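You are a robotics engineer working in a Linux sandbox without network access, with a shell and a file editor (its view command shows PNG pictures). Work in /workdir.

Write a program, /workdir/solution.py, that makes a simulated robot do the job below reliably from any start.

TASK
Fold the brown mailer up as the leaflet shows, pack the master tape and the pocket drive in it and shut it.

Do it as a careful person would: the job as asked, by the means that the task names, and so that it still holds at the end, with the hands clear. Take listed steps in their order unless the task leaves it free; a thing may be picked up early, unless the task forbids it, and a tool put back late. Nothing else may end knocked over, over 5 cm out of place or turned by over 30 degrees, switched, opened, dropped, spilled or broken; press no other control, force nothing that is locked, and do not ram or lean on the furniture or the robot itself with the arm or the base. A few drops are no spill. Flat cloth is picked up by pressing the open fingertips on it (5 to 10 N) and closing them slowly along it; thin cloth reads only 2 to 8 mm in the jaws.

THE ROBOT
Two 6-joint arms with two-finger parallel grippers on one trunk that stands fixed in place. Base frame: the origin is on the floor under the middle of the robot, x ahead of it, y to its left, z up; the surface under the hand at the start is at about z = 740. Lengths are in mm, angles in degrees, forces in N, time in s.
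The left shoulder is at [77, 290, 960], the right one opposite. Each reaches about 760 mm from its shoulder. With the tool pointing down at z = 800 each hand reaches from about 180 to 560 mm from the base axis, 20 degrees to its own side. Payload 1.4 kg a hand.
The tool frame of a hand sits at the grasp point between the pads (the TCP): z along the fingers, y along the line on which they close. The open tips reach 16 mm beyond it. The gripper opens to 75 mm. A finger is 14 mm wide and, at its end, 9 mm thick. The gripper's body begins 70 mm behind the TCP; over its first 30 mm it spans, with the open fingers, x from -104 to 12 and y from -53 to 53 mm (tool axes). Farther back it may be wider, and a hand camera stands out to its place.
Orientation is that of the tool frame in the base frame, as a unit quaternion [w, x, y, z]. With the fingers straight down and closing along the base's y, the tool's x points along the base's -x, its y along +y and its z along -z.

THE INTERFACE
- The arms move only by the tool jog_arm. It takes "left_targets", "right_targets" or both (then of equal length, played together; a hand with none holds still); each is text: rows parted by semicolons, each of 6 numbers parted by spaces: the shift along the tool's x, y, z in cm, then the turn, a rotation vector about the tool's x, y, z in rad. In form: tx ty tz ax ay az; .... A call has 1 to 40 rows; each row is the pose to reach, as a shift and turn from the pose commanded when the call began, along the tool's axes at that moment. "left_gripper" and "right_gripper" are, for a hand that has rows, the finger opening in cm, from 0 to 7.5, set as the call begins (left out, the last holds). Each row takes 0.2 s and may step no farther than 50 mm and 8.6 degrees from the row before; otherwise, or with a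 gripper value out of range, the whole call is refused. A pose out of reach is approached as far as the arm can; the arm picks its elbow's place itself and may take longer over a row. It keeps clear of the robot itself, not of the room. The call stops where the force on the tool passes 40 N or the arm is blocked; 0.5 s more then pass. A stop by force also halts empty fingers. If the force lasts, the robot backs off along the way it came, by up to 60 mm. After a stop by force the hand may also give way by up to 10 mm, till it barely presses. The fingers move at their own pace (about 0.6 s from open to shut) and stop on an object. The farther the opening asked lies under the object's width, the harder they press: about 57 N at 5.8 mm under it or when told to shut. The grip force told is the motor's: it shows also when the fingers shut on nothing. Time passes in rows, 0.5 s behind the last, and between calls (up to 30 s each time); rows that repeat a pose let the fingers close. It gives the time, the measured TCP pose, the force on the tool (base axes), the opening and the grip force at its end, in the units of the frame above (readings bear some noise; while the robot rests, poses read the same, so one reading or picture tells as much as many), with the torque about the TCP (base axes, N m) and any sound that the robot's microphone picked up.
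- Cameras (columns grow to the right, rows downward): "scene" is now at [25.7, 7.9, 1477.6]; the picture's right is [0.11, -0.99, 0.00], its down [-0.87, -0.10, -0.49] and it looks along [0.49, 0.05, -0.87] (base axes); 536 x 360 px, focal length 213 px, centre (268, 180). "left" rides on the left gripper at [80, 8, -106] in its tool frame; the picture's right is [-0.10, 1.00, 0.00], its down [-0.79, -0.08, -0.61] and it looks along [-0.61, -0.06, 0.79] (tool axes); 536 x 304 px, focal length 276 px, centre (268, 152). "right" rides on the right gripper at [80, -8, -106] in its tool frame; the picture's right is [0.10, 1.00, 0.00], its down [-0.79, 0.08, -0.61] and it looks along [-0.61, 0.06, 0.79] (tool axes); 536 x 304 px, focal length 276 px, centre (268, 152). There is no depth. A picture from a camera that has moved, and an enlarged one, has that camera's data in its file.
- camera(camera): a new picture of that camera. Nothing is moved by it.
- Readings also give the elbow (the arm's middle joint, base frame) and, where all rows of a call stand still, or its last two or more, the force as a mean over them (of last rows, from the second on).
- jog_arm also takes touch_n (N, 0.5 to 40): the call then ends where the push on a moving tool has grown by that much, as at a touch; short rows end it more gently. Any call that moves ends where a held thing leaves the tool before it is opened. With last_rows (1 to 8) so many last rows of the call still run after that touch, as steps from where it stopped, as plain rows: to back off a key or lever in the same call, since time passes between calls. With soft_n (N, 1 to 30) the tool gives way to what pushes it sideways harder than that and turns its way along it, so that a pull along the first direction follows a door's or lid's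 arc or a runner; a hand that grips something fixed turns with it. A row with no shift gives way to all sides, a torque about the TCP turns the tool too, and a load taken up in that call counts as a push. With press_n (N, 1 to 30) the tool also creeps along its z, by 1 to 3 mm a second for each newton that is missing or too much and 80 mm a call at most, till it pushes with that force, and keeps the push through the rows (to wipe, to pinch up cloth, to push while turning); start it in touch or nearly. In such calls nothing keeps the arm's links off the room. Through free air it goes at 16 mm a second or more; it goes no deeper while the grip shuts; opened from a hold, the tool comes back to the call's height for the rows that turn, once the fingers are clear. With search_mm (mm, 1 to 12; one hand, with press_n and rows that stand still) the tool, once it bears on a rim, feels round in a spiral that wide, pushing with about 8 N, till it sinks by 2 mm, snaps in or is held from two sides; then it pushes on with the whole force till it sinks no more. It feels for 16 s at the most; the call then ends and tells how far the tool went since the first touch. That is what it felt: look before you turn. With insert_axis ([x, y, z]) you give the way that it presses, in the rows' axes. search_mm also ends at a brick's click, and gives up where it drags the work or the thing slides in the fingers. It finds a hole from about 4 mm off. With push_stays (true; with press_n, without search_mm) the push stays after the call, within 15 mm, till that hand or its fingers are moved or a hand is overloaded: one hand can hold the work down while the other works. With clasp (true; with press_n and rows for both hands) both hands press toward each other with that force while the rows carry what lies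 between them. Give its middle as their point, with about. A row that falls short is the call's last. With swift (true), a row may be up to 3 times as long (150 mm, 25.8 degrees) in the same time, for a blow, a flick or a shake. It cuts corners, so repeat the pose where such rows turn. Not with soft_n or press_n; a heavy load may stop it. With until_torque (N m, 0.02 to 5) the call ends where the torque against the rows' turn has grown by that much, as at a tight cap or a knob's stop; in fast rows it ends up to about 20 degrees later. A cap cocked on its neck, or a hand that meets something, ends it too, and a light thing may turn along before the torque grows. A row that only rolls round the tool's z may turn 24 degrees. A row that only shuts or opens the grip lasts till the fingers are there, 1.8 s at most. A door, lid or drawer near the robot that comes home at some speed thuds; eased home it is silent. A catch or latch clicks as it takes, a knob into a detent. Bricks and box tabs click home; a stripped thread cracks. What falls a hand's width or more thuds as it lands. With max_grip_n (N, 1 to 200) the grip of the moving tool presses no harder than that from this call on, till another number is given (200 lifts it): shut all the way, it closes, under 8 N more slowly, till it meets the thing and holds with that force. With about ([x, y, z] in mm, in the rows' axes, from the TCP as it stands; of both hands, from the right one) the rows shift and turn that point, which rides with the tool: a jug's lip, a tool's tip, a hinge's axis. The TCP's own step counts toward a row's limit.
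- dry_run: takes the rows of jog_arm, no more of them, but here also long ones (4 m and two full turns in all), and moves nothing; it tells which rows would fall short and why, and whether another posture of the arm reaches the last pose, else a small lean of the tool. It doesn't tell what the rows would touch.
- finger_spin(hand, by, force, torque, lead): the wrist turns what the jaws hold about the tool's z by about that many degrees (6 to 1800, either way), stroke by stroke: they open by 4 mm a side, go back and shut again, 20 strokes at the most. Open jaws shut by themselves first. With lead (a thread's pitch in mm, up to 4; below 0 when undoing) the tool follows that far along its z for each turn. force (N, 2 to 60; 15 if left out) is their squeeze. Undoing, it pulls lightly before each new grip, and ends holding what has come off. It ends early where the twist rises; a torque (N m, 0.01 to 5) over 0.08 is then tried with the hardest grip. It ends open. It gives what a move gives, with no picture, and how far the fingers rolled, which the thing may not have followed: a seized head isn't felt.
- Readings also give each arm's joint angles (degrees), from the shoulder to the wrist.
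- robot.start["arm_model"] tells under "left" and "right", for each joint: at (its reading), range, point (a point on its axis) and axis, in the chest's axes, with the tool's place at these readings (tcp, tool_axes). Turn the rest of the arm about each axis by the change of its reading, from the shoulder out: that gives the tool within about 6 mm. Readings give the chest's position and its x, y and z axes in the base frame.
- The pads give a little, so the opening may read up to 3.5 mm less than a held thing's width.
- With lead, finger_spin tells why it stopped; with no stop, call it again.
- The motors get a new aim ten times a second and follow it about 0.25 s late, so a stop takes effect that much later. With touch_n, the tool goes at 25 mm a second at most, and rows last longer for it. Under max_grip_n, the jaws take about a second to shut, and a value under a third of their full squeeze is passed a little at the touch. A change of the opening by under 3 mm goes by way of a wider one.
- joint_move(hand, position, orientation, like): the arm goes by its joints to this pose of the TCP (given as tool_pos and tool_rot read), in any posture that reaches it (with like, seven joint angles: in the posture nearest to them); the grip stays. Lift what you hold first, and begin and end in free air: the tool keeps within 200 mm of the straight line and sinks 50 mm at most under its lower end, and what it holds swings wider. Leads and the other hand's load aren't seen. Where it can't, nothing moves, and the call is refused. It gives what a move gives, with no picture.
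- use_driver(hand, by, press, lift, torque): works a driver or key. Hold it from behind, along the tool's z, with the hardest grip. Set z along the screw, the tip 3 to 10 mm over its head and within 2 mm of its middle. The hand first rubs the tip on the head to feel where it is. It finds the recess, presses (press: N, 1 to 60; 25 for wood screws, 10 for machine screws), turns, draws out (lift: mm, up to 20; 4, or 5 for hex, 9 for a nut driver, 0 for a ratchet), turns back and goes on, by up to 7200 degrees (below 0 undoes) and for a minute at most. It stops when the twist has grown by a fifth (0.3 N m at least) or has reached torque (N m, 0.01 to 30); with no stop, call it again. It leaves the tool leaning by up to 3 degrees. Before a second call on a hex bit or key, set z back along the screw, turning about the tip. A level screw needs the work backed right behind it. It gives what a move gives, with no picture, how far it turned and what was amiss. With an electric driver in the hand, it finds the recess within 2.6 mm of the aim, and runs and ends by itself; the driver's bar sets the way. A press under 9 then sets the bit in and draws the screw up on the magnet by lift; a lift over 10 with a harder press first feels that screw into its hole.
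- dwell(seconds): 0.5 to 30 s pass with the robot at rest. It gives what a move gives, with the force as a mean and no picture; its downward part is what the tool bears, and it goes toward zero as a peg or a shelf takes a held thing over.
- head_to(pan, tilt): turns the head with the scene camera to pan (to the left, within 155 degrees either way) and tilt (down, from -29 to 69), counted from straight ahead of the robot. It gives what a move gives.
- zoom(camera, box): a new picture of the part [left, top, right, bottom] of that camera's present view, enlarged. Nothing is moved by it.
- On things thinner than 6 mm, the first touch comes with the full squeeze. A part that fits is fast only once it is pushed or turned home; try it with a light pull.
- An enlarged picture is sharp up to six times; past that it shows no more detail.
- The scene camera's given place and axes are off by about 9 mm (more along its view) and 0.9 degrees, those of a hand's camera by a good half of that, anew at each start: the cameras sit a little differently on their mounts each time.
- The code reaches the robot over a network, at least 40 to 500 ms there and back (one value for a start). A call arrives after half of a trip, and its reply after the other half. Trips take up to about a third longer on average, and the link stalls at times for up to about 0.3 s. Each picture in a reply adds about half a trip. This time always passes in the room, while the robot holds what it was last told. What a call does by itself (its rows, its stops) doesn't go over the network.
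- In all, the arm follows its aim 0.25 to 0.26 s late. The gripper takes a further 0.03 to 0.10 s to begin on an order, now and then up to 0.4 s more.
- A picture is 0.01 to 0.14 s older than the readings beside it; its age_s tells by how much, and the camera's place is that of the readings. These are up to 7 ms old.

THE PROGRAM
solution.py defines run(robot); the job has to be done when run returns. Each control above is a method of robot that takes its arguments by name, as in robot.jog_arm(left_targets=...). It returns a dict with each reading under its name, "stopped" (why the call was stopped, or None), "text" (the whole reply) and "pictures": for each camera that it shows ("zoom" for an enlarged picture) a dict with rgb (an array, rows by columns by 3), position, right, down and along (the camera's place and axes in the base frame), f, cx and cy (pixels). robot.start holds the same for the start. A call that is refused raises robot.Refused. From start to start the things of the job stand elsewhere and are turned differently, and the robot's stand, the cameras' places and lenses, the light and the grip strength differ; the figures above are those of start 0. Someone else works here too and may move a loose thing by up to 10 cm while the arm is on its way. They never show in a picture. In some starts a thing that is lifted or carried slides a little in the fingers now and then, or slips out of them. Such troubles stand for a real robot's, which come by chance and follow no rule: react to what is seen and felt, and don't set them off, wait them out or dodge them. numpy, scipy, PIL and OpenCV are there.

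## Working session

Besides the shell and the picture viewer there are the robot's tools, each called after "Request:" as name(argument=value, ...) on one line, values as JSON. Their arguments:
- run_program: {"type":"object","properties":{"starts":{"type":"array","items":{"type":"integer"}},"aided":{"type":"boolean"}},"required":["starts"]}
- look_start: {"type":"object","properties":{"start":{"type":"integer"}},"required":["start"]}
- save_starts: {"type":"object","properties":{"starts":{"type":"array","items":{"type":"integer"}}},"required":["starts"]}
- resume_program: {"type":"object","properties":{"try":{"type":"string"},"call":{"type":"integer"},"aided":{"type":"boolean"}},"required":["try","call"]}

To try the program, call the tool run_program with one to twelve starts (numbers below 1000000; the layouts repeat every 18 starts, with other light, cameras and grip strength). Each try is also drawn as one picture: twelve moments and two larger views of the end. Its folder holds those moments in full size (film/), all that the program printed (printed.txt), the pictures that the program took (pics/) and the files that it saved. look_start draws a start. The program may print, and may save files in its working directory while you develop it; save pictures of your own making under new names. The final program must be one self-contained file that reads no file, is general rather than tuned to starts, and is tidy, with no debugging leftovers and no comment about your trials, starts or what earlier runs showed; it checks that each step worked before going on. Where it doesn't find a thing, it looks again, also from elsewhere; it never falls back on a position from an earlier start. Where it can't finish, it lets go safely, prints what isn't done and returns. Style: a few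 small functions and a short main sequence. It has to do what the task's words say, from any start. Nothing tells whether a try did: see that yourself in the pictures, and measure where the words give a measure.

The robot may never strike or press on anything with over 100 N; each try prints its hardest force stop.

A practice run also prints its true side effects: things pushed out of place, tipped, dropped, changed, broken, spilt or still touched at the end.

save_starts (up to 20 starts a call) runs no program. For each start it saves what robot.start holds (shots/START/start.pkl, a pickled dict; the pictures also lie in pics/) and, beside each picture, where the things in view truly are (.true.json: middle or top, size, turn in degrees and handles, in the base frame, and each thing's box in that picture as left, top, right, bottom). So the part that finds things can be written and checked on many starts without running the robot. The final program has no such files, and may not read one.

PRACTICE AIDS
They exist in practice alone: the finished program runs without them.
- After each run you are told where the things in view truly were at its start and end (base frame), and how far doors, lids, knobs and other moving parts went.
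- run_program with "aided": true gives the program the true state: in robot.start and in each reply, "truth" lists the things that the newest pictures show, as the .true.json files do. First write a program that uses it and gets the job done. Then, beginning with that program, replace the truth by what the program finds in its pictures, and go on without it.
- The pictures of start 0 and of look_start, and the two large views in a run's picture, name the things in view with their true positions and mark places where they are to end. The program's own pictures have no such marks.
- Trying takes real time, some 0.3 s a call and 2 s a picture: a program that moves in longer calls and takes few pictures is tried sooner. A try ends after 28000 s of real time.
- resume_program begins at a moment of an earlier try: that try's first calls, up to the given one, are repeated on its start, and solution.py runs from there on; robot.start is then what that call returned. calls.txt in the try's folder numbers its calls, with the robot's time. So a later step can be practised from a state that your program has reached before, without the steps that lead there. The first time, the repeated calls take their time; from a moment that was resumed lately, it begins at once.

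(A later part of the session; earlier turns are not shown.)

```bash
cd /workdir && ls && wc -l src/* dev/m16.py && cat dev/mk.sh && cat dev/m16.py
```

```text
dev
loc
pics
runs
shots
solution.py
src
start0
  267 src/a_core.py
   92 src/b_model.py
  160 src/c_see.py
  216 src/m_job.py
   61 src/o_items.py
   69 src/o_place.py
  277 src/p_fold.py
   98 src/p_lid.py
  112 src/x_dev.py
   36 dev/m16.py
 1388 total
#!/bin/bash
# usage: dev/mk.sh main.py [RUN MARK]  (development build with truth helpers; STATE = the mark of that run)
cd /workdir; (cat src/a_core.py src/b_model.py src/c_see.py dev/model.py src/m_job.py src/x_dev.py src/o_*.py src/p_*.py
if [ -n "$2" ]; then python3 -c "
import pickle,glob,sys
f=sorted(glob.glob('runs/$2*/marks.pkl'))[-1]; s=pickle.load(open(f,'rb'))['$3']; print('STATE =',repr(s)); print('resume',f,s[1]['calls'][1],file=sys.stderr)"; else echo "STATE = None"; fi
cat "$1") > solution.py
python3 dev/names.py
def run(robot):
    try: main(start_up(robot))
    except Failed as e: print('GAVE UP', e)
def main(job):
    job.items = {}
    for name, goal in zip(ITEMS, ((340, -400), (470, -400))):
        for _ in range(2):
            if np.linalg.norm(see_item(job, name).p[:2] - goal) < 35: break
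            slide_item(job, name, goal); make_way(job, 1)
    place_blank(job, (390, 40), -47)
    attempt(job, raise_front, {'front wall': (0, 100)}, lambda: job.angle['front wall'] > 74); mark(job, 'front')
    attempt(job, raise_back, {'back wall': (0, 100), 'left lid wing': (0, 50)}, lambda: job.angle['back wall'] > 66); mark(job, 'back')
    place_tray(job); mark(job, 'square')
    for side in NAME:
        ears = {'%s %s ear' % (NAME[side], end): (0, 110) for end in ('back', 'front')}
        attempt(job, lambda job: fold_ears(job, side), ears, lambda: min(job.angle[n] for n in ears) > 68, 2); mark(job, 'ears' + NAME[side])
    for side in NAME:
        parts = side_parts(side)
        attempt(job, lambda job: fold_side(job, side), dict.fromkeys(parts[:2], (2, 90)), lambda: sum(job.angle[n] for n in parts) > 245, 3); mark(job, 'side' + NAME[side])
    place_tray(job)
    for name, level in zip(ITEMS, (3, 20)):
        for _ in range(2):
            see_item(job, name)
            try: pack_item(job, name, level)
            except Failed as e: report(job, 'FAILED %s' % e); job.hands.grip(1, 75); lift_off(job, 1)
            make_way(job, 1); look(job)
            p = job.box.inverse()(see_item(job, name).p); print(p)
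            if np.linalg.norm(p[:2]) < 40: break
    mark(job, 'packed')
    attempt(job, fold_tuck, {'tuck flap': (-60, 110)}, lambda: job.angle['tuck flap'] > 55, 2); mark(job, 'tuck')
    for side in NAME:
        wing = NAME[side] + ' lid wing'
        attempt(job, lambda job: fold_wing(job, side), {wing: (0, 120)}, lambda: job.angle[wing] > 84, 3); mark(job, 'wing' + NAME[side])
    attempt(job, shut_lid, {'lid': (0, 96), 'tuck flap': (50, 110)}, lambda: job.angle['lid'] > 83, 2)
    for _ in range(2):
        job.hands.dwell(10); look(job); report(job, 'end', 'fw bw l tf llw rlw'); shot(job, rad=110)
```

```bash
cd /workdir && cat src/a_core.py src/b_model.py
```

```text
"""Fold the brown mailer, pack the master tape and the pocket drive, and shut it.

Lengths are in mm, angles in degrees and forces in N. The mailer's frame has its origin on the table
under the middle of its floor, X along its length, Y toward the lid and Z up. A side is +1 (right) or -1.
"""
import re

import cv2
import numpy as np
from scipy.spatial.transform import Rotation

X, Y, Z = np.eye(3)
NAME = {1: 'right', -1: 'left'}
STIFFNESS = np.array([80, 80, 80, 10, 10, 10.])  # of the joints, N m per rad
FLEX = .055  # a loaded link gives way by this share of its joint's trail, and the readings don't show it
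CUBE = np.mgrid[-1:2:2, -1:2:2, -1:2:2].reshape(3, -1).T
JOINTS = [0, 1, 3, 4, 5, 6]  # the third of the seven readings is no real joint
TIP = 16.  # the fingertips lie this far beyond the TCP


class Failed(Exception):
    """A step did not work and can't be put right."""


def vec(*values):
    return np.array(values, float)


def turn(axis, degrees=None):
    """The rotation about an axis, or the one given by a rotation vector in rad."""
    axis = np.asarray(axis, float)
    return cv2.Rodrigues(axis if degrees is None else axis * np.radians(degrees))[0]


def rotvec(R):
    return Rotation.from_matrix(R).as_rotvec()


def wrap(degrees):
    return (degrees + 180) % 360 - 180


def sin(degrees):
    return np.sin(np.radians(degrees))


def cos(degrees):
    return np.cos(np.radians(degrees))


def hand(side, out=0, near=0, roll=0):
    """A hand pointing down with its camera toward the mailer's front, then rolled (camera outward)
    and leant outward and toward the front."""
    lean = turn(np.radians([near, side * out, 0]))
    return lean @ turn(Z, side * roll) @ np.array([-Y, -X, -Z]).T


class Frame:
    """A place and a rotation."""

    def __init__(self, p=(0, 0, 0), R=np.eye(3)):
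        self.p, self.R = np.array(p, float), np.array(R, float)

    def __call__(self, points):
        return np.asarray(points, float) @ self.R.T + self.p

    def __matmul__(self, other):
        return Frame(self(other.p), self.R @ other.R)

    def inverse(self):
        return Frame(-self.R.T @ self.p, self.R.T)

    def toward(self, other, share):
        return Frame(self.p + (other.p - self.p) * share, self.R @ turn(rotvec(self.R.T @ other.R) * share))

    def gap(self, other):
        return np.linalg.norm(self.p - other.p), np.degrees(np.linalg.norm(rotvec(self.R.T @ other.R)))

    @property
    def yaw(self):
        return np.degrees(np.arctan2(self.R[1, 0], self.R[0, 0]))


class Arm:
    """One arm's kinematics. Its poses are those of the point between the fingertips."""

    def __init__(self, side, reading, model):
        self.side, self.name = side, NAME[side]
        chest = Frame(reading['chest position'], np.array(reading['chest axes']).T)
        self.at = np.radians(model['at'])[JOINTS]
        self.limits = np.radians(np.add(model['range'], (.5, -.5)))[JOINTS].T
        self.points = chest(model['point'])[JOINTS]
        axes = (np.array(model['axis']) @ chest.R.T)[JOINTS]
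        self.axes = axes / np.linalg.norm(axes, axis=1)[:, None]
        tool = Rotation.from_matrix(np.array(model['tool_axes']).T).as_matrix()
        self.home = chest @ Frame(model['tcp'], tool) @ Frame(TIP * Z)
        self.offset = np.zeros(6)  # from the joints' readings to their true angles
        self.shift = np.zeros(3)  # from where the arm is told to stand to where it does
        self.mount = Frame()  # from where the hand's camera is told to sit to where it does
        self.read(reading)
        self.settle()

    def read(self, reading):
        w, x, y, z = reading[self.name + '_tool_rot']
        self.pose = Frame(reading[self.name + '_tool_pos'], Rotation.from_quat([x, y, z, w]).as_matrix()) @ Frame(TIP * Z)
        self.q = self.solve(self.pose, np.radians(reading[self.name + '_joint angles'])[JOINTS])[0]
        self.opening = reading[self.name + '_opening']

    def settle(self):
        """Takes the present pose as what the motors were last told."""
        self.sent = self.pose
        self.aim, self.push = self.true_pose(), np.zeros(3)

    def links(self, q):
        """The pose at these joint angles, and a point and the axis of each joint."""
        link, points, axes = Frame(), [], []
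        for point, axis, angle in zip(self.points, self.axes, q - self.at):
            points.append(link(point))
            axes.append(link.R @ axis)
            R = turn(axis * angle)
            link = link @ Frame(point - R @ point, R)
        return link @ self.home, np.array(points), np.array(axes)

    def forward(self, q):
        """The pose and the Jacobian at these joint angles."""
        pose, points, axes = self.links(q)
        return pose, np.vstack([np.cross(axes, pose.p - points).T, axes.T])

    def solve(self, pose, q):
        """The joint angles near q for a pose, and by how much they miss it."""
        weight = vec(1, 1, 1, 200, 200, 200)
        for _ in range(40):
            now, J = self.forward(q)
            miss = weight * np.r_[pose.p - now.p, rotvec(pose.R @ now.R.T)]
            if np.linalg.norm(miss) < .05:
                break
            J = J * weight[:, None]
            step = np.linalg.solve(J.T @ J + 25 * np.eye(6), J.T @ miss)
            q = np.clip(q + step * min(1, .5 / np.abs(step).max()), *self.limits)
        return q, np.linalg.norm(miss)

    def loaded(self, pose, push, q):
        """What to tell the soft joints so that they push with a force at a true pose."""
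        q, miss = self.solve(Frame(-self.shift) @ pose, q)
        trail = self.forward(q)[1][:3].T @ push / 1000 / STIFFNESS
        return self.links(np.clip(q - self.offset + (1 + FLEX) * trail, *self.limits))[0], q, miss

    def trail(self):
        return self.solve(self.sent, self.q)[0] - self.q

    def force(self):
        """The force with which the fingertips push, from how far the joints trail."""
        weight = vec(1, 1, 1, 6, 6, 6)
        lever = self.forward(self.q)[1][:3].T * weight[:, None] / 1000
        return np.linalg.lstsq(lever, STIFFNESS * self.trail() * weight, rcond=None)[0]

    def true_pose(self):
        return Frame(self.shift) @ self.links(self.q + self.offset - FLEX * self.trail())[0]

    def fingers(self):
        """Points whose hulls cover the fingers and the palm."""
        pose = self.true_pose()
        corners = (7, -6, 8), (7, 8, 8), (-12, -6, 6), (-12, 8, 6), (16, -6, -75), (16, 32, -75), (-70, -6, -60), (-70, 32, -60)
        return [pose([(x, side * (self.opening / 2 + y), z) for x, y, z in corners]) for side in NAME] \
            + [pose((-45, 0, -88) + CUBE * (60, 75, 12))]

    def parts(self):
        """Points whose hulls cover the whole arm."""
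        pose, joints = self.true_pose(), self.links(self.q + self.offset)[1] + self.shift
        rods = [(joints[1], joints[2], 48), (joints[2], joints[3], 40), (joints[3], joints[4], 48),
                (joints[4], pose((-44, 0, -120)), 36), (pose((0, 0, -135)), pose((85, 0, -128)), 18)]
        return self.fingers() + [np.r_[a + CUBE * radius, b + CUBE * radius] for a, b, radius in rods]


def at(point, R, push=(0, 0, 0)):
    """A waypoint: where the fingertips go, how the hand stands and with what force it pushes."""
    return Frame(point, R), np.array(push, float)


class Hands:
    """Moves both arms along waypoints."""

    def __init__(self, robot):
        self.robot = robot
        self.arm = {side: Arm(side, robot.start, robot.start['arm_model'][name]) for side, name in NAME.items()}
        self.clicks = 0
        self.lost = True  # whether the motors' aim may differ from what they were last told

    def note(self, reply):
        if 'left_tool_pos' in reply:
            for arm in self.arm.values():
                arm.read(reply)
        self.clicks += 'click' in reply['text']
        return reply

    def plan(self, arm, way, frame, speed):
        """Rows (told pose, meant pose, force) through the waypoints."""
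        rows, q, last, last_push, told = [], arm.q, arm.aim, arm.push, arm.sent
        for pose, push in way:
            pose, push = frame @ pose, frame.R @ push
            shift, angle = last.gap(pose)
            count = max(shift / (speed / 5), angle / 6.5, np.linalg.norm(push - last_push) / 5, .1)
            for share in np.linspace(0, 1, int(np.ceil(count)) + 1)[1:]:
                meant, force = last.toward(pose, share), last_push + (push - last_push) * share
                before, (target, q, miss) = q, arm.loaded(meant, force, q)
                self.check(arm, q, miss)
                shift, angle = told.gap(target)
                parts = int(max(shift / 42, angle / 8, np.abs(q - before).max() / .16)) + 1
                rows += [(told.toward(target, (i + 1) / parts), meant, force) for i in range(parts)]
                told = target
            last, last_push = pose, push
        return rows

    def check(self, arm, q, miss):
        if miss > 60:
            raise Failed('a pose is out of reach of the %s hand' % arm.name)

    def move(self, ways, frame=Frame(), speed=100, grip=None, **options):
        """Takes the hands through their waypoints together."""
        rows = {side: self.plan(self.arm[side], way, frame, speed) for side, way in ways.items()}
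        count = max(len(r) for r in rows.values())
        rows = {side: [r[i * len(r) // count] for i in range(count)] for side, r in rows.items()}
        for first in range(0, count, 40):
            call = dict(options)
            for side in rows:
                arm = self.arm[side]
                steps = [(arm.sent @ Frame(-TIP * Z)).inverse() @ row[0] @ Frame(-TIP * Z) for row in rows[side][first:first + 40]]
                call[arm.name + '_targets'] = '; '.join('%.3f %.3f %.3f %.5f %.5f %.5f' % (*s.p / 10, *rotvec(s.R)) for s in steps)
                if grip is not None:
                    call[arm.name + '_gripper'] = float(np.clip(grip, 0, 75)) / 10
            reply = self.note(self.robot.jog_arm(**call))
            short = max(map(float, re.findall(r'short by ([\d.]+) mm', reply['text'])), default=0)
            self.lost |= bool(reply['stopped']) or short > 0
            for side in rows:
                arm = self.arm[side]
                arm.sent, arm.aim, arm.push = rows[side][first:first + 40][-1]
            if reply['stopped']:
                return self.go_on(reply['stopped'], {side: own[first:] for side, own in rows.items()}, speed)
            if short > 15:
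                raise Failed('a move fell short')

    def go_on(self, why, rows, speed):
        """After a stop both arms go slack. A move that stopped only because card slid from the fingers is taken up again."""
        ways = {side: [(arm.aim, arm.push)] for side, arm in self.arm.items()}
        for arm in self.arm.values():
            arm.settle()
        row = re.search(r'row (\d+).*left the tool', why)
        if not row:
            raise Failed('a move was stopped')
        self.move({**ways, **{side: [r[1:] for r in own[int(row[1]) - 1:]] for side, own in rows.items()}}, speed=speed)

    def grip(self, side, opening, force=200):
        """Opens or shuts the fingers while the hand stands still, and gives the opening that they come to."""
        self.note(self.robot.jog_arm(**{NAME[side] + '_targets': '0 0 0 0 0 0', NAME[side] + '_gripper': opening / 10}, max_grip_n=force))
        return self.arm[side].opening

    def dwell(self, seconds):
        self.note(self.robot.dwell(seconds=seconds))

    def recover(self):
        """Tells both arms anew where to be, in the base frame. They must be in free air."""
        for arm in self.arm.values() if self.lost else ():
            tcp = arm.sent @ Frame(-TIP * Z)
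            x, y, z, w = Rotation.from_matrix(tcp.R).as_quat().tolist()
            like = np.insert(np.degrees(arm.q), 2, 0).tolist()
            self.note(self.robot.joint_move(hand=arm.name, position=tcp.p.tolist(), orientation=[w, x, y, z], like=like))
        self.lost = False


def flip(points, sx=1, sy=1):
    return [(x * sx, y * sy) for x, y in points]


def whole(half):
    return half + flip(half, -1)[::-1]


def blank():
    """Each panel of the mailer: its parent, a point of its crease, the crease's axis and its flat outline."""
    ear = [(80, 55), (123, 55), (127, 59), (127, 94), (102, 109), (80, 110.4)]
    wing = [(72, 115), (79, 116), (90, 120.5), (99, 126.5), (107, 134), (116, 145), (124, 157), (124, 187.5), (72, 205.5)]
    notch = [(11 * cos(a), 11 * sin(a) - 112.3) for a in (0, 30, 60, 90)]
    panels = {'floor': (None, (0, 0), X, whole([(80, -51.5), (83.3, -51.5), (83.3, 51.5), (80, 51.5)])),
              'front wall': ('floor', (0, -51.5), -X, whole([(80, -51.5), (80, -112.3)] + notch)),
              'back wall': ('floor', (0, 51.5), X, whole([(80, 51.5), (80, 112.3)])),
              'lid': ('back wall', (0, 112.3), X, whole([(72, 112.3), (72, 212.3)])),
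              'tuck flap': ('lid', (0, 212.3), X, whole([(67.5, 212.3), (67.5, 251), (65.5, 259), (60, 265), (52, 267)]))}
    for side, name in NAME.items():
        for part, parent, outline in (
                ('front ear', 'front wall', flip(ear, 1, -1)), ('back ear', 'back wall', ear), ('lid wing', 'lid', wing),
                ('outer wall', 'floor', [(83.3, -51.5), (89, -53), (144.3, -53), (144.3, 53), (89, 53), (83.3, 51.5)]),
                ('wall top', name + ' outer wall', [(144.3, -49), (151.1, -49), (151.1, 49), (144.3, 49)]),
                ('inner wall', name + ' wall top', [(151.1, -49), (209.5, -45.5), (209.5, 45.5), (151.1, 49)])):
            panels[name + ' ' + part] = (parent, (side * outline[0][0], 0), -side * Y, flip(outline, side))
    return panels


PANELS = blank()
SLOTS = [flip([(74, -11), (78.5, -11), (78.5, 11), (74, 11)], side) for side in NAME]
GRID = vec(220, 120)  # the flat blank is drawn in half millimetres from this far left and in front of the origin


def draw_blank():
    labels = np.full((800, 880), -1, np.int16)
    for label, outline in [*enumerate(p[3] for p in PANELS.values()), *((-1, slot) for slot in SLOTS)]:
        cv2.fillPoly(labels, [np.int32((outline + GRID) * 32)], label, shift=4)
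    return labels


LABELS = draw_blank()


def panel_at(flat):
    """The number of the panel at each point of the flat blank, or -1."""
    u, v = np.clip(np.nan_to_num((flat[..., :2] + GRID) * 2 + .5), 0, (879, 799)).astype(int).T
    return LABELS[v, u].T


def along_outline(outline, step):
    """Points along an outline, with their outward normals."""
    outline = np.array(outline, float)
    outline = outline if cv2.contourArea(np.float32(outline), True) > 0 else outline[::-1]
    for a, b in zip(outline, np.roll(outline, -1, axis=0)):
        length = np.linalg.norm(b - a)
        count = round(length / step)
        for i in range(count):
            yield vec(*(a + (b - a) * (i + .5) / count), 0), vec(b[1] - a[1], a[0] - b[0], 0) / length


def panel_edges():
    """Points round the panels: their panels, places, outward normals and the panels beyond them (-1 at a cut edge)."""
    edges = [(i, p, n, panel_at(p + 1.2 * n)) for i, panel in enumerate(PANELS.values()) for p, n in along_outline(panel[3], 4)]
    edges += [(0, p, -n, -1) for slot in SLOTS for p, n in along_outline(slot, 2.2)]
    return [np.array(column) for column in zip(*edges)]


EDGE_PANEL, EDGE_POINT, EDGE_NORMAL, EDGE_BEYOND = panel_edges()
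CUT = EDGE_BEYOND < 0


def panel_frames(angle):
    """For each panel, the frame that takes its flat middle plane to its place in the folded mailer."""
    frames = {None: Frame(1.5 * Z)}
    for name, (parent, point, axis, _) in PANELS.items():
        R, point = turn(axis, angle.get(name, 0)), vec(*point, 0)
        frames[name] = frames[parent] @ Frame(point - R @ point, R)
    return {name: frames[name] for name in PANELS}


def hidden(points, eye, frames):
    """Which of the points a panel hides from the eye."""
    behind = np.zeros(len(points), bool)
    for label, frame in enumerate(frames):
        start, end = frame.inverse()(eye), frame.inverse()(points)
        for height in (-1.2, 1.2):
            share = (start[2] - height) / (start[2] - end[:, 2] + 1e-9)
            behind |= (share > 0) & (share < 1) & (panel_at(start + share[:, None] * (end - start)) == label) \
                & ((1 - share) * np.linalg.norm(end - start, axis=1) > 1.5)
    return behind
```

```bash
cd /workdir && cat src/c_see.py src/m_job.py
```

```text
class Picture:
    """A camera's picture and the camera's place as it is told."""

    def __init__(self, data):
        self.rgb = np.float32(data['rgb'])
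        axes = np.array([data['right'], data['down'], data['along']], float).T
        self.camera = Frame(data['position'], Rotation.from_matrix(axes).as_matrix())
        self.f, self.centre = data['f'], vec(data['cx'], data['cy']) - .5
        self.free = np.ones(self.rgb.shape[:2], np.float32)  # 0 where the robot is in the way
        self.slopes = {}
        self.brown = np.log((self.rgb[..., 0] + 10) / (self.rgb[..., 2] + 10))  # low on the table, highest on upright card
        self.light = np.log(self.rgb.mean(axis=2) + 10)

    def project(self, points):
        """The pixels of points that are given in the camera's frame."""
        return self.centre + self.f * points[..., :2] / np.maximum(points[..., 2:], 10)

    def seen(self, frames):
        return [self.camera.inverse() @ frame for frame in frames]

    def block(self, hulls):
        """Marks what lies behind these parts of the robot as hidden."""
        for points in map(self.camera.inverse(), hulls):
            if points[:, 2].min() > 15:
                cv2.fillConvexPoly(self.free, cv2.convexHull(np.int32(self.project(points))), 0)

    def on_plane(self, pixels, height):
        """Where the rays through these pixels meet a level plane."""
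        rays = np.insert((pixels - self.centre) / self.f, 2, 1, axis=-1) @ self.camera.R.T
        return self.camera.p + rays * (height - self.camera.p[2]) / rays[..., 2:]

    def contrast(self, pixels, normals, blur):
        """How strongly the card's brown, or else its brightness, falls off at the pixels, along the normals."""
        if blur not in self.slopes:
            smooth = cv2.GaussianBlur(np.dstack([self.brown, .3 * self.light]), (0, 0), blur)
            self.slopes[blur] = [cv2.Sobel(smooth, -1, *order) * self.free[..., None] * blur / 3.2 for order in ((1, 0), (0, 1))]
        dx, dy = (sample(slope, pixels) for slope in self.slopes[blur])
        across, along = -dx * normals[..., :1] - dy * normals[..., 1:], dx * normals[..., 1:] - dy * normals[..., :1]
        return np.tanh(np.maximum(across - .7 * np.abs(along), 0).max(axis=-1) / .25)


def sample(image, pixels):
    flat = np.float32(pixels).reshape(len(pixels), -1, 2)
    return cv2.remap(image, flat, None, cv2.INTER_LINEAR).reshape(pixels.shape[:-1] + image.shape[2:])


def nudge(values):
    """The frame for a shift in mm and a turn in degrees."""
    return Frame(values[:3], turn(np.radians(values[3:6])))


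class Edges:
    """The points on the mailer's edges that a camera should see. The frames take the panels into the camera's frame."""

    def __init__(self, picture, frames):
        self.picture = picture
        eyes = np.array([frame.inverse().p for frame in frames])[EDGE_PANEL] - EDGE_POINT
        face, rim = 1.5 * np.sign(eyes[:, 2:]) * Z, CUT & ((eyes * EDGE_NORMAL).sum(axis=1) > 0)
        self.panel, self.point = EDGE_PANEL, EDGE_POINT + np.where(rim[:, None], -face, face)
        points = self.place(frames)
        pixels = picture.project(points)
        along, out = (picture.project(self.place(frames, step)) - pixels for step in (np.cross(EDGE_NORMAL, Z), EDGE_NORMAL))
        self.normal = along[:, ::-1] * (1, -1) / (np.linalg.norm(along, axis=1)[:, None] + 1e-9)
        self.normal *= np.sign((self.normal * out).sum(axis=1))[:, None]
        axes = np.array([picture.camera.R @ frame.R[:, 2] for frame in frames])
        own, other = axes[EDGE_PANEL], axes[EDGE_BEYOND]
        outline = (other * (points @ picture.camera.R.T)).sum(axis=1) * face[:, 2] > 0
        crease = ((own * other).sum(axis=1) < .8) & (outline | (np.abs(own[:, 2]) < np.abs(other[:, 2]) - .3))
        self.keep((CUT | crease) & (points[:, 2] > 40) & (sample(picture.free, pixels) > .5) & ~hidden(points, np.zeros(3), frames)
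                  & (np.linalg.norm(along, axis=1) * points[:, 2] > .35 * picture.f))

    def keep(self, chosen):
        self.panel, self.point, self.normal = self.panel[chosen], self.point[chosen], self.normal[chosen]

    def place(self, frames, step=0):
        R, p = np.array([f.R for f in frames]), np.array([f.p for f in frames])
        return np.einsum('nij,nj->ni', R[self.panel], self.point + step) + p[self.panel]

    def pixels(self, frames):
        return self.picture.project(self.place(frames))

    def score(self, frames, shifts, blur):
        """For each point and each shift of it in the picture, how well it lies on an edge."""
        return self.picture.contrast(self.pixels(frames)[:, None] + shifts, self.normal[:, None], blur)

    def match(self, frames, reach):
        """Looks for the edges in the picture, across their run."""
        steps = np.linspace(-reach, reach, 49)
        score = self.score(frames, steps[:, None] * self.normal[:, None], max(.8, reach / 8))
        best = (score * (1 - .4 * (steps / reach) ** 2)).argmax(axis=1)
        self.found = self.pixels(frames) + steps[best, None] * self.normal
        self.weight = score[np.arange(len(best)), best] * (np.abs(steps[best]) < reach)

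    def misses(self, frames):
        return ((self.pixels(frames) - self.found) * self.normal).sum(axis=1) * self.weight


def adjust(misses, values, spread, tolerance, trust=None):
    """Robust least squares, where each value is thought to lie within its spread of zero."""
    for _ in range(5):
        miss = misses(values)
        J = np.array([(misses(values + step) - miss) / .01 for step in np.eye(len(values)) * .01]).T
        weight = .3 / (1 + (miss / tolerance) ** 2) ** 2 / (trust or tolerance) ** 2
        values = values - np.linalg.solve(J.T * weight @ J + np.diag(spread ** -2.), J.T * weight @ miss + values / spread ** 2)
    return values


def fit(picture, frames_for, values, spread, reaches):
    """Changes the values till the model lies on the picture's edges. Gives them, and the edges."""
    for reach in reaches:
        edges = Edges(picture, frames_for(values))
        if len(edges.panel) < 20:
            raise Failed('the mailer is out of sight')
        edges.match(frames_for(values), reach)
        values = adjust(lambda v: edges.misses(frames_for(v)), values, spread, reach / 3)
    return values, edges


def aim_camera(picture, frames, reach=44):
    """The turn of the camera, in degrees, that roughly lays the model on the picture."""
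    shifts = np.mgrid[-reach:reach + 1:2, -reach:reach + 1:2].reshape(2, -1).T
    best = (-1, None)
    for roll in range(-6, 7, 2):
        rolled = [Frame(R=turn(Z, roll)) @ frame for frame in frames]
        score = Edges(picture, rolled).score(rolled, shifts, 3).sum(axis=0)
        u, v = np.degrees(shifts[score.argmax()] / picture.f) * .85
        best = max(best, (score.max(), (-v, u, roll)))
    return best[1]


def find_blank(picture, table):
    """The frame of the flat blank, from a search of the whole table."""
    grid = np.mgrid[50:800:4, -450:550:4].transpose(1, 2, 0)
    pixels = picture.project(picture.camera.inverse()(np.insert(grid, 2, table + 3, axis=2)))
    smooth = cv2.GaussianBlur(sample(picture.brown, pixels), (0, 0), 1.2)
    free = cv2.erode(sample(picture.free, pixels), np.ones((5, 5)))
    slope = np.array([cv2.Sobel(smooth, -1, *order) * free for order in ((0, 1), (1, 0))])
    slope /= np.linalg.norm(slope, axis=0) + .2
    best = (-np.inf,)
    for yaw in range(0, 360, 3):
        kernel = np.zeros((2, 141, 141), np.float32)
        rows, columns, _ = np.int32(EDGE_POINT[CUT] @ turn(Z, yaw).T / 4 + 70.5).T
        for axis in (0, 1):
            np.add.at(kernel[axis], (rows, columns), -EDGE_NORMAL[CUT] @ turn(Z, yaw)[axis])
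        score = sum(cv2.filter2D(slope[axis], -1, kernel[axis], borderType=cv2.BORDER_CONSTANT) for axis in (0, 1))
        best = max(best, (score.max(), *grid.reshape(-1, 2)[score.argmax()], yaw))
    return Frame((*best[1:3], table), turn(Z, best[3]))


def find_fingertips(pictures, guesses):
    """The pixels of the fingertips: the top of what is dark in all the pictures, near each guess."""
    bright = np.max([p.rgb.sum(axis=2) / np.median(p.rgb.sum(axis=2)) for p in pictures], axis=0)
    tips = []
    for u, v in np.int32(guesses) - 28:
        window = cv2.resize(bright[v:v + 56, u:u + 56], None, fx=4, fy=4)
        rows, columns = np.nonzero(window < np.percentile(window, (3, 70)).mean())
        tips.append((u + (columns[rows <= rows.min() + 6].mean() + .5) / 4 - .5, v + rows.min() / 4 - .5))
    return np.array(tips)


SHOULDER_PLATE = vec(100, 0, 850) + CUBE * (78, 400, 3)


class Job:
    """The robot, and what it knows of the mailer."""

    def __init__(self, robot):
        self.robot = robot
        self.hands = Hands(robot)
        self.box = Frame((380, 0, 740), turn(Z, -90))
        self.angle = dict.fromkeys(list(PANELS)[1:], 0.)
        self.items = {}  # the frame under the middle of each item
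        self.gripping = set()  # the hands that grip the mailer
        self.scene = None  # the latest whole picture of the scene camera
        self.scene_mount = Frame()  # from where that camera is told to sit to where it does
        self.views = {side: [] for side in NAME}  # the hands' views of the flat blank

    def go(self, side, *way, **options):
        return self.hands.move({side: way}, self.box, **options)

    def both(self, ways, **options):
        return self.hands.move(ways, self.box, **options)

    def now(self, side):
        return self.box.inverse() @ self.hands.arm[side].true_pose()

    def scene_picture(self, around=None):
        """A picture of the whole scene, or one enlarged to show these points."""
        if around is None:
            picture = self.scene = Picture(self.hands.note(self.robot.camera(camera='scene'))['pictures']['scene'])
        else:
            pixels, size = self.scene.project(self.scene.camera.inverse()(around)), vec(536, 360)
            half = size * np.clip(((pixels.max(axis=0) - pixels.min(axis=0)) / size).max(), 1 / 6, 1) / 2
            middle = np.clip((pixels.max(axis=0) + pixels.min(axis=0)) / 2, half, size - half)
            reply = self.robot.zoom(camera='scene', box=np.r_[middle - half, middle + half].tolist())
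            picture = Picture(self.hands.note(reply)['pictures']['zoom'])
        picture.camera = picture.camera @ self.scene_mount
        picture.block([SHOULDER_PLATE, *self.hands.arm[1].parts(), *self.hands.arm[-1].parts()])
        return picture

    def hand_picture(self, side):
        arm = self.hands.arm[side]
        picture = Picture(self.hands.note(self.robot.camera(camera=arm.name))['pictures'][arm.name])
        picture.camera = arm.true_pose() @ arm.pose.inverse() @ picture.camera @ arm.mount
        picture.block(arm.fingers() + self.hands.arm[-side].parts())
        return picture

    def panels(self, box=None, angle=None):
        return [(box or self.box) @ frame for frame in panel_frames(angle or self.angle).values()]

    def close_up(self, margin=25, changes=({},)):
        """An enlarged picture of the mailer, wide enough for it with each of these changes of its angles."""
        points = [frame(np.insert(panel[3], 2, 0, axis=1)) for change in changes
                  for frame, panel in zip(self.panels(angle={**self.angle, **change}), PANELS.values())]
        return self.scene_picture((np.concatenate(points)[:, None] + CUBE * (margin, margin, 0)).reshape(-1, 3))


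def shifted(box, values):
    """The mailer's frame after a slide and a turn on the table."""
    return box @ Frame((values[0], values[1], 0), turn(Z, values[2]))


def look_for_blank(job):
    """Finds the flat blank anywhere on the table, and gives the close-up of it."""
    job.box = find_blank(job.scene_picture(), job.box.p[2])
    picture = job.close_up()
    values, edges = fit(picture, lambda v: picture.seen(job.panels(shifted(job.box, v))), np.zeros(3), vec(20, 20, 5), (14, 8, 4, 2))
    job.box = shifted(job.box, values)
    if (edges.weight > .25).mean() < .4:
        raise Failed('the flat mailer is not to be seen')
    return picture


VIEWS = [((40, -20, 130), 15, 0, 0), ((20, 0, 80), 35, 0, 0), ((40, -20, 90), 25, 0, 75), ((70, -60, 90), 0, 25, 30), ((90, -70, 80), 0, -12, -15)]


def view_blank(job, side):
    """Notes where a hand's camera truly is, by its picture of the flat blank."""
    arm, picture = job.hands.arm[side], job.hand_picture(side)
    frames = picture.seen(job.panels())
    try:
        values = vec(0, 0, 0, *aim_camera(picture, frames))
        values, edges = fit(picture, lambda v: [nudge(v) @ f for f in frames], values, vec(15, 15, 15, 5, 5, 5), (20, 14, 10, 6, 3, 2))
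    except Failed:
        return
    told = arm.true_pose().inverse() @ picture.camera @ arm.mount.inverse()
    found = (edges.weight > .25)
    say('view', side, len(found), found.mean().round(2), values)
    if found.sum() > 70 and found.mean() > .55:
        job.views[side].append((picture, arm.q - FLEX * arm.trail(), told, job.box.inverse() @ picture.camera @ nudge(values).inverse()))


def calibrate(job):
    """Finds the errors of both arms' joints and of all three cameras' mounts from the views of the blank."""
    apex = vec(4.7, 39.9, 0) * [(1, 1, 1), (1, -1, 1)]
    tips = {}
    for side, views in job.views.items():
        if len(views) < 3:
            raise Failed('the %s hand does not see the mailer' % NAME[side])
        picture, _, told, _ = views[0]
        tips[side] = find_fingertips([view[0] for view in views], picture.project(told.inverse()(apex)))

    def misses(values):
        box, rows = shifted(Frame(values[3] * Z) @ job.box, values), []
        for side, own in zip(NAME, values[4:].reshape(2, -1)):
            offset, mount, shift = np.split(own, (6, 12))
            for picture, q, told, seen in job.views[side]:
                hand_by_eye = box @ seen @ (told @ nudge(mount)).inverse()
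                gap = (Frame(shift) @ job.hands.arm[side].links(q + np.radians(offset))[0]).inverse() @ hand_by_eye
                rows += [gap.p, 3 * np.degrees(rotvec(gap.R))]
            rows += list(2 * (picture.project((told @ nudge(mount)).inverse()(apex)) - tips[side]))
        return np.concatenate(rows)

    values, spread = np.zeros(34), np.r_[15, 15, 1.5, 2, [.6, .5, .6, 3, 2, 2, 4, 4, 6, .35, .35, .35, 12, 12, 5] * 2]
    for tolerance in (30, 8, 3):
        values = adjust(misses, values, spread, tolerance, .6)
    say('calibrated', values, 'rms', np.sqrt(np.mean(misses(values) ** 2)).round(2))
    for side, own in zip(NAME, values[4:].reshape(2, -1)):
        arm = job.hands.arm[side]
        arm.offset, arm.mount, arm.shift = np.radians(own[:6]), nudge(own[6:12]), own[12:]
        arm.aim = arm.true_pose()
    return shifted(Frame(values[3] * Z) @ job.box, values)


def learn_errors(job):
    """Shows the flat blank to both hands' cameras, and sets the arms and the scene camera right by it."""
    before = job.box
    stand = Frame(np.clip(job.box(MIDDLE), (320, -60, 0), (400, 110, 2000)), turn(Z, -90))
    job.views = {side: [] for side in NAME}
    for side in NAME:
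        for point, *stance in VIEWS:
            job.hands.move({side: [at(vec(*point) * (side, 1, 1), hand(side, *stance))] * 3}, stand, speed=200, grip=75)
            view_blank(job, side)
        make_way(job, side)
    picture = look_for_blank(job)
    if before.gap(job.box)[0] > 3:
        return False
    frames, true_box = picture.seen(job.panels()), calibrate(job)
    edges = Edges(picture, frames)
    edges.match(frames, 2)
    job.box = true_box
    frames = picture.seen(job.panels())
    values = np.zeros(6)
    for tolerance in (30, 5, 1):
        values = adjust(lambda v: edges.misses([nudge(v) @ f for f in frames]), values, vec(7, 7, 10, .7, .7, .7), tolerance)
    job.scene_mount = job.scene_mount @ nudge(values).inverse()
    say('scene', values)
    return True


def make_way(job, *sides):
    """Takes hands out of the scene camera's sight of the table."""
    job.hands.move({side: [at((side * 270, -70, 190), hand(side, out=20, roll=30))] for side in sides},
                   Frame((380, 0, job.box.p[2]), turn(Z, -90)), speed=220)
    job.hands.recover()


def family(names):
    """The numbers of these panels and of all that hang on them."""
    names = set(names)
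    for name, panel in PANELS.items():
        if panel[0] in names:
            names.add(name)
    return [i for i, name in enumerate(PANELS) if name in names]


def search_place(job, picture, unsure, reach):
    """Slides and turns the model on the table till the panels whose angles are known lie on the picture."""
    slides = np.mgrid[-reach:reach + 1:4, -reach:reach + 1:4].reshape(2, -1).T
    best = (-1,)
    for yaw in np.arange(-(reach // 8), reach // 8 + 1) * 3:
        frames = [picture.seen(job.panels(shifted(job.box, (*slide, yaw)))) for slide in ((0, 0), (1, 0), (0, 1))]
        edges = Edges(picture, frames[0])
        edges.keep(~np.isin(edges.panel, family(unsure)))
        drift = np.stack([edges.pixels(f) - edges.pixels(frames[0]) for f in frames[1:]], axis=1)
        score = edges.score(frames[0], slides @ drift, 2.5).sum(axis=0)
        best = max(best, (score.max(), *slides[score.argmax()], yaw))
    job.box = shifted(job.box, best[1:])


def search_angle(job, picture, name, angles, unsure):
    """Tries the angles for one crease and keeps the one that suits the picture best."""
    names = name, name.replace('wall top', 'inner wall')  # the creases on both sides of a wall's narrow top bend together

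    def merit(angle):
        frames = picture.seen(job.panels(angle={**job.angle, **dict.fromkeys(names, angle)}))
        edges = Edges(picture, frames)
        edges.keep(~np.isin(edges.panel, family(unsure)))
        return (edges.score(frames, np.linspace(-2, 2, 3)[:, None] * edges.normal[:, None], 1.2).max(axis=1) - .5).sum()
    job.angle.update(dict.fromkeys(names, max(angles, key=merit)))


def look(job, unsure=None, reach=24):
    """Measures the mailer's place and all its angles. Unsure gives a range for those that may have changed much."""
    unsure = unsure or {}
    picture = job.close_up(reach + 20, [{name: ends[i] for name, ends in unsure.items()} for i in (0, 1)])
    measure(job, picture, unsure, reach)
    looked(job, picture)
    if job.fit < .7 and reach < 100:
        look(job, unsure, 112)


def measure(job, picture, unsure, reach):
    search_place(job, picture, unsure, reach)
    for i, (name, (low, high)) in enumerate(unsure.items()):
        search_angle(job, picture, name, np.arange(low, high + 1, 2 if name == 'back wall' else 4), list(unsure)[i + 1:])
    names, start = list(job.angle), vec(*job.angle.values())

    def frames_for(values):
        return picture.seen(job.panels(shifted(job.box, values), dict(zip(names, start + values[3:]))))
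    spread = np.r_[4, 4, 2, np.where(np.abs(start) > 3, 5., 1.5)]
    values, edges = fit(picture, frames_for, np.zeros(len(spread)), spread, (8, 5, 3))
    job.box, job.angle = shifted(job.box, values), dict(zip(names, start + values[3:]))
    job.fit = (edges.weight > .25).mean()
```

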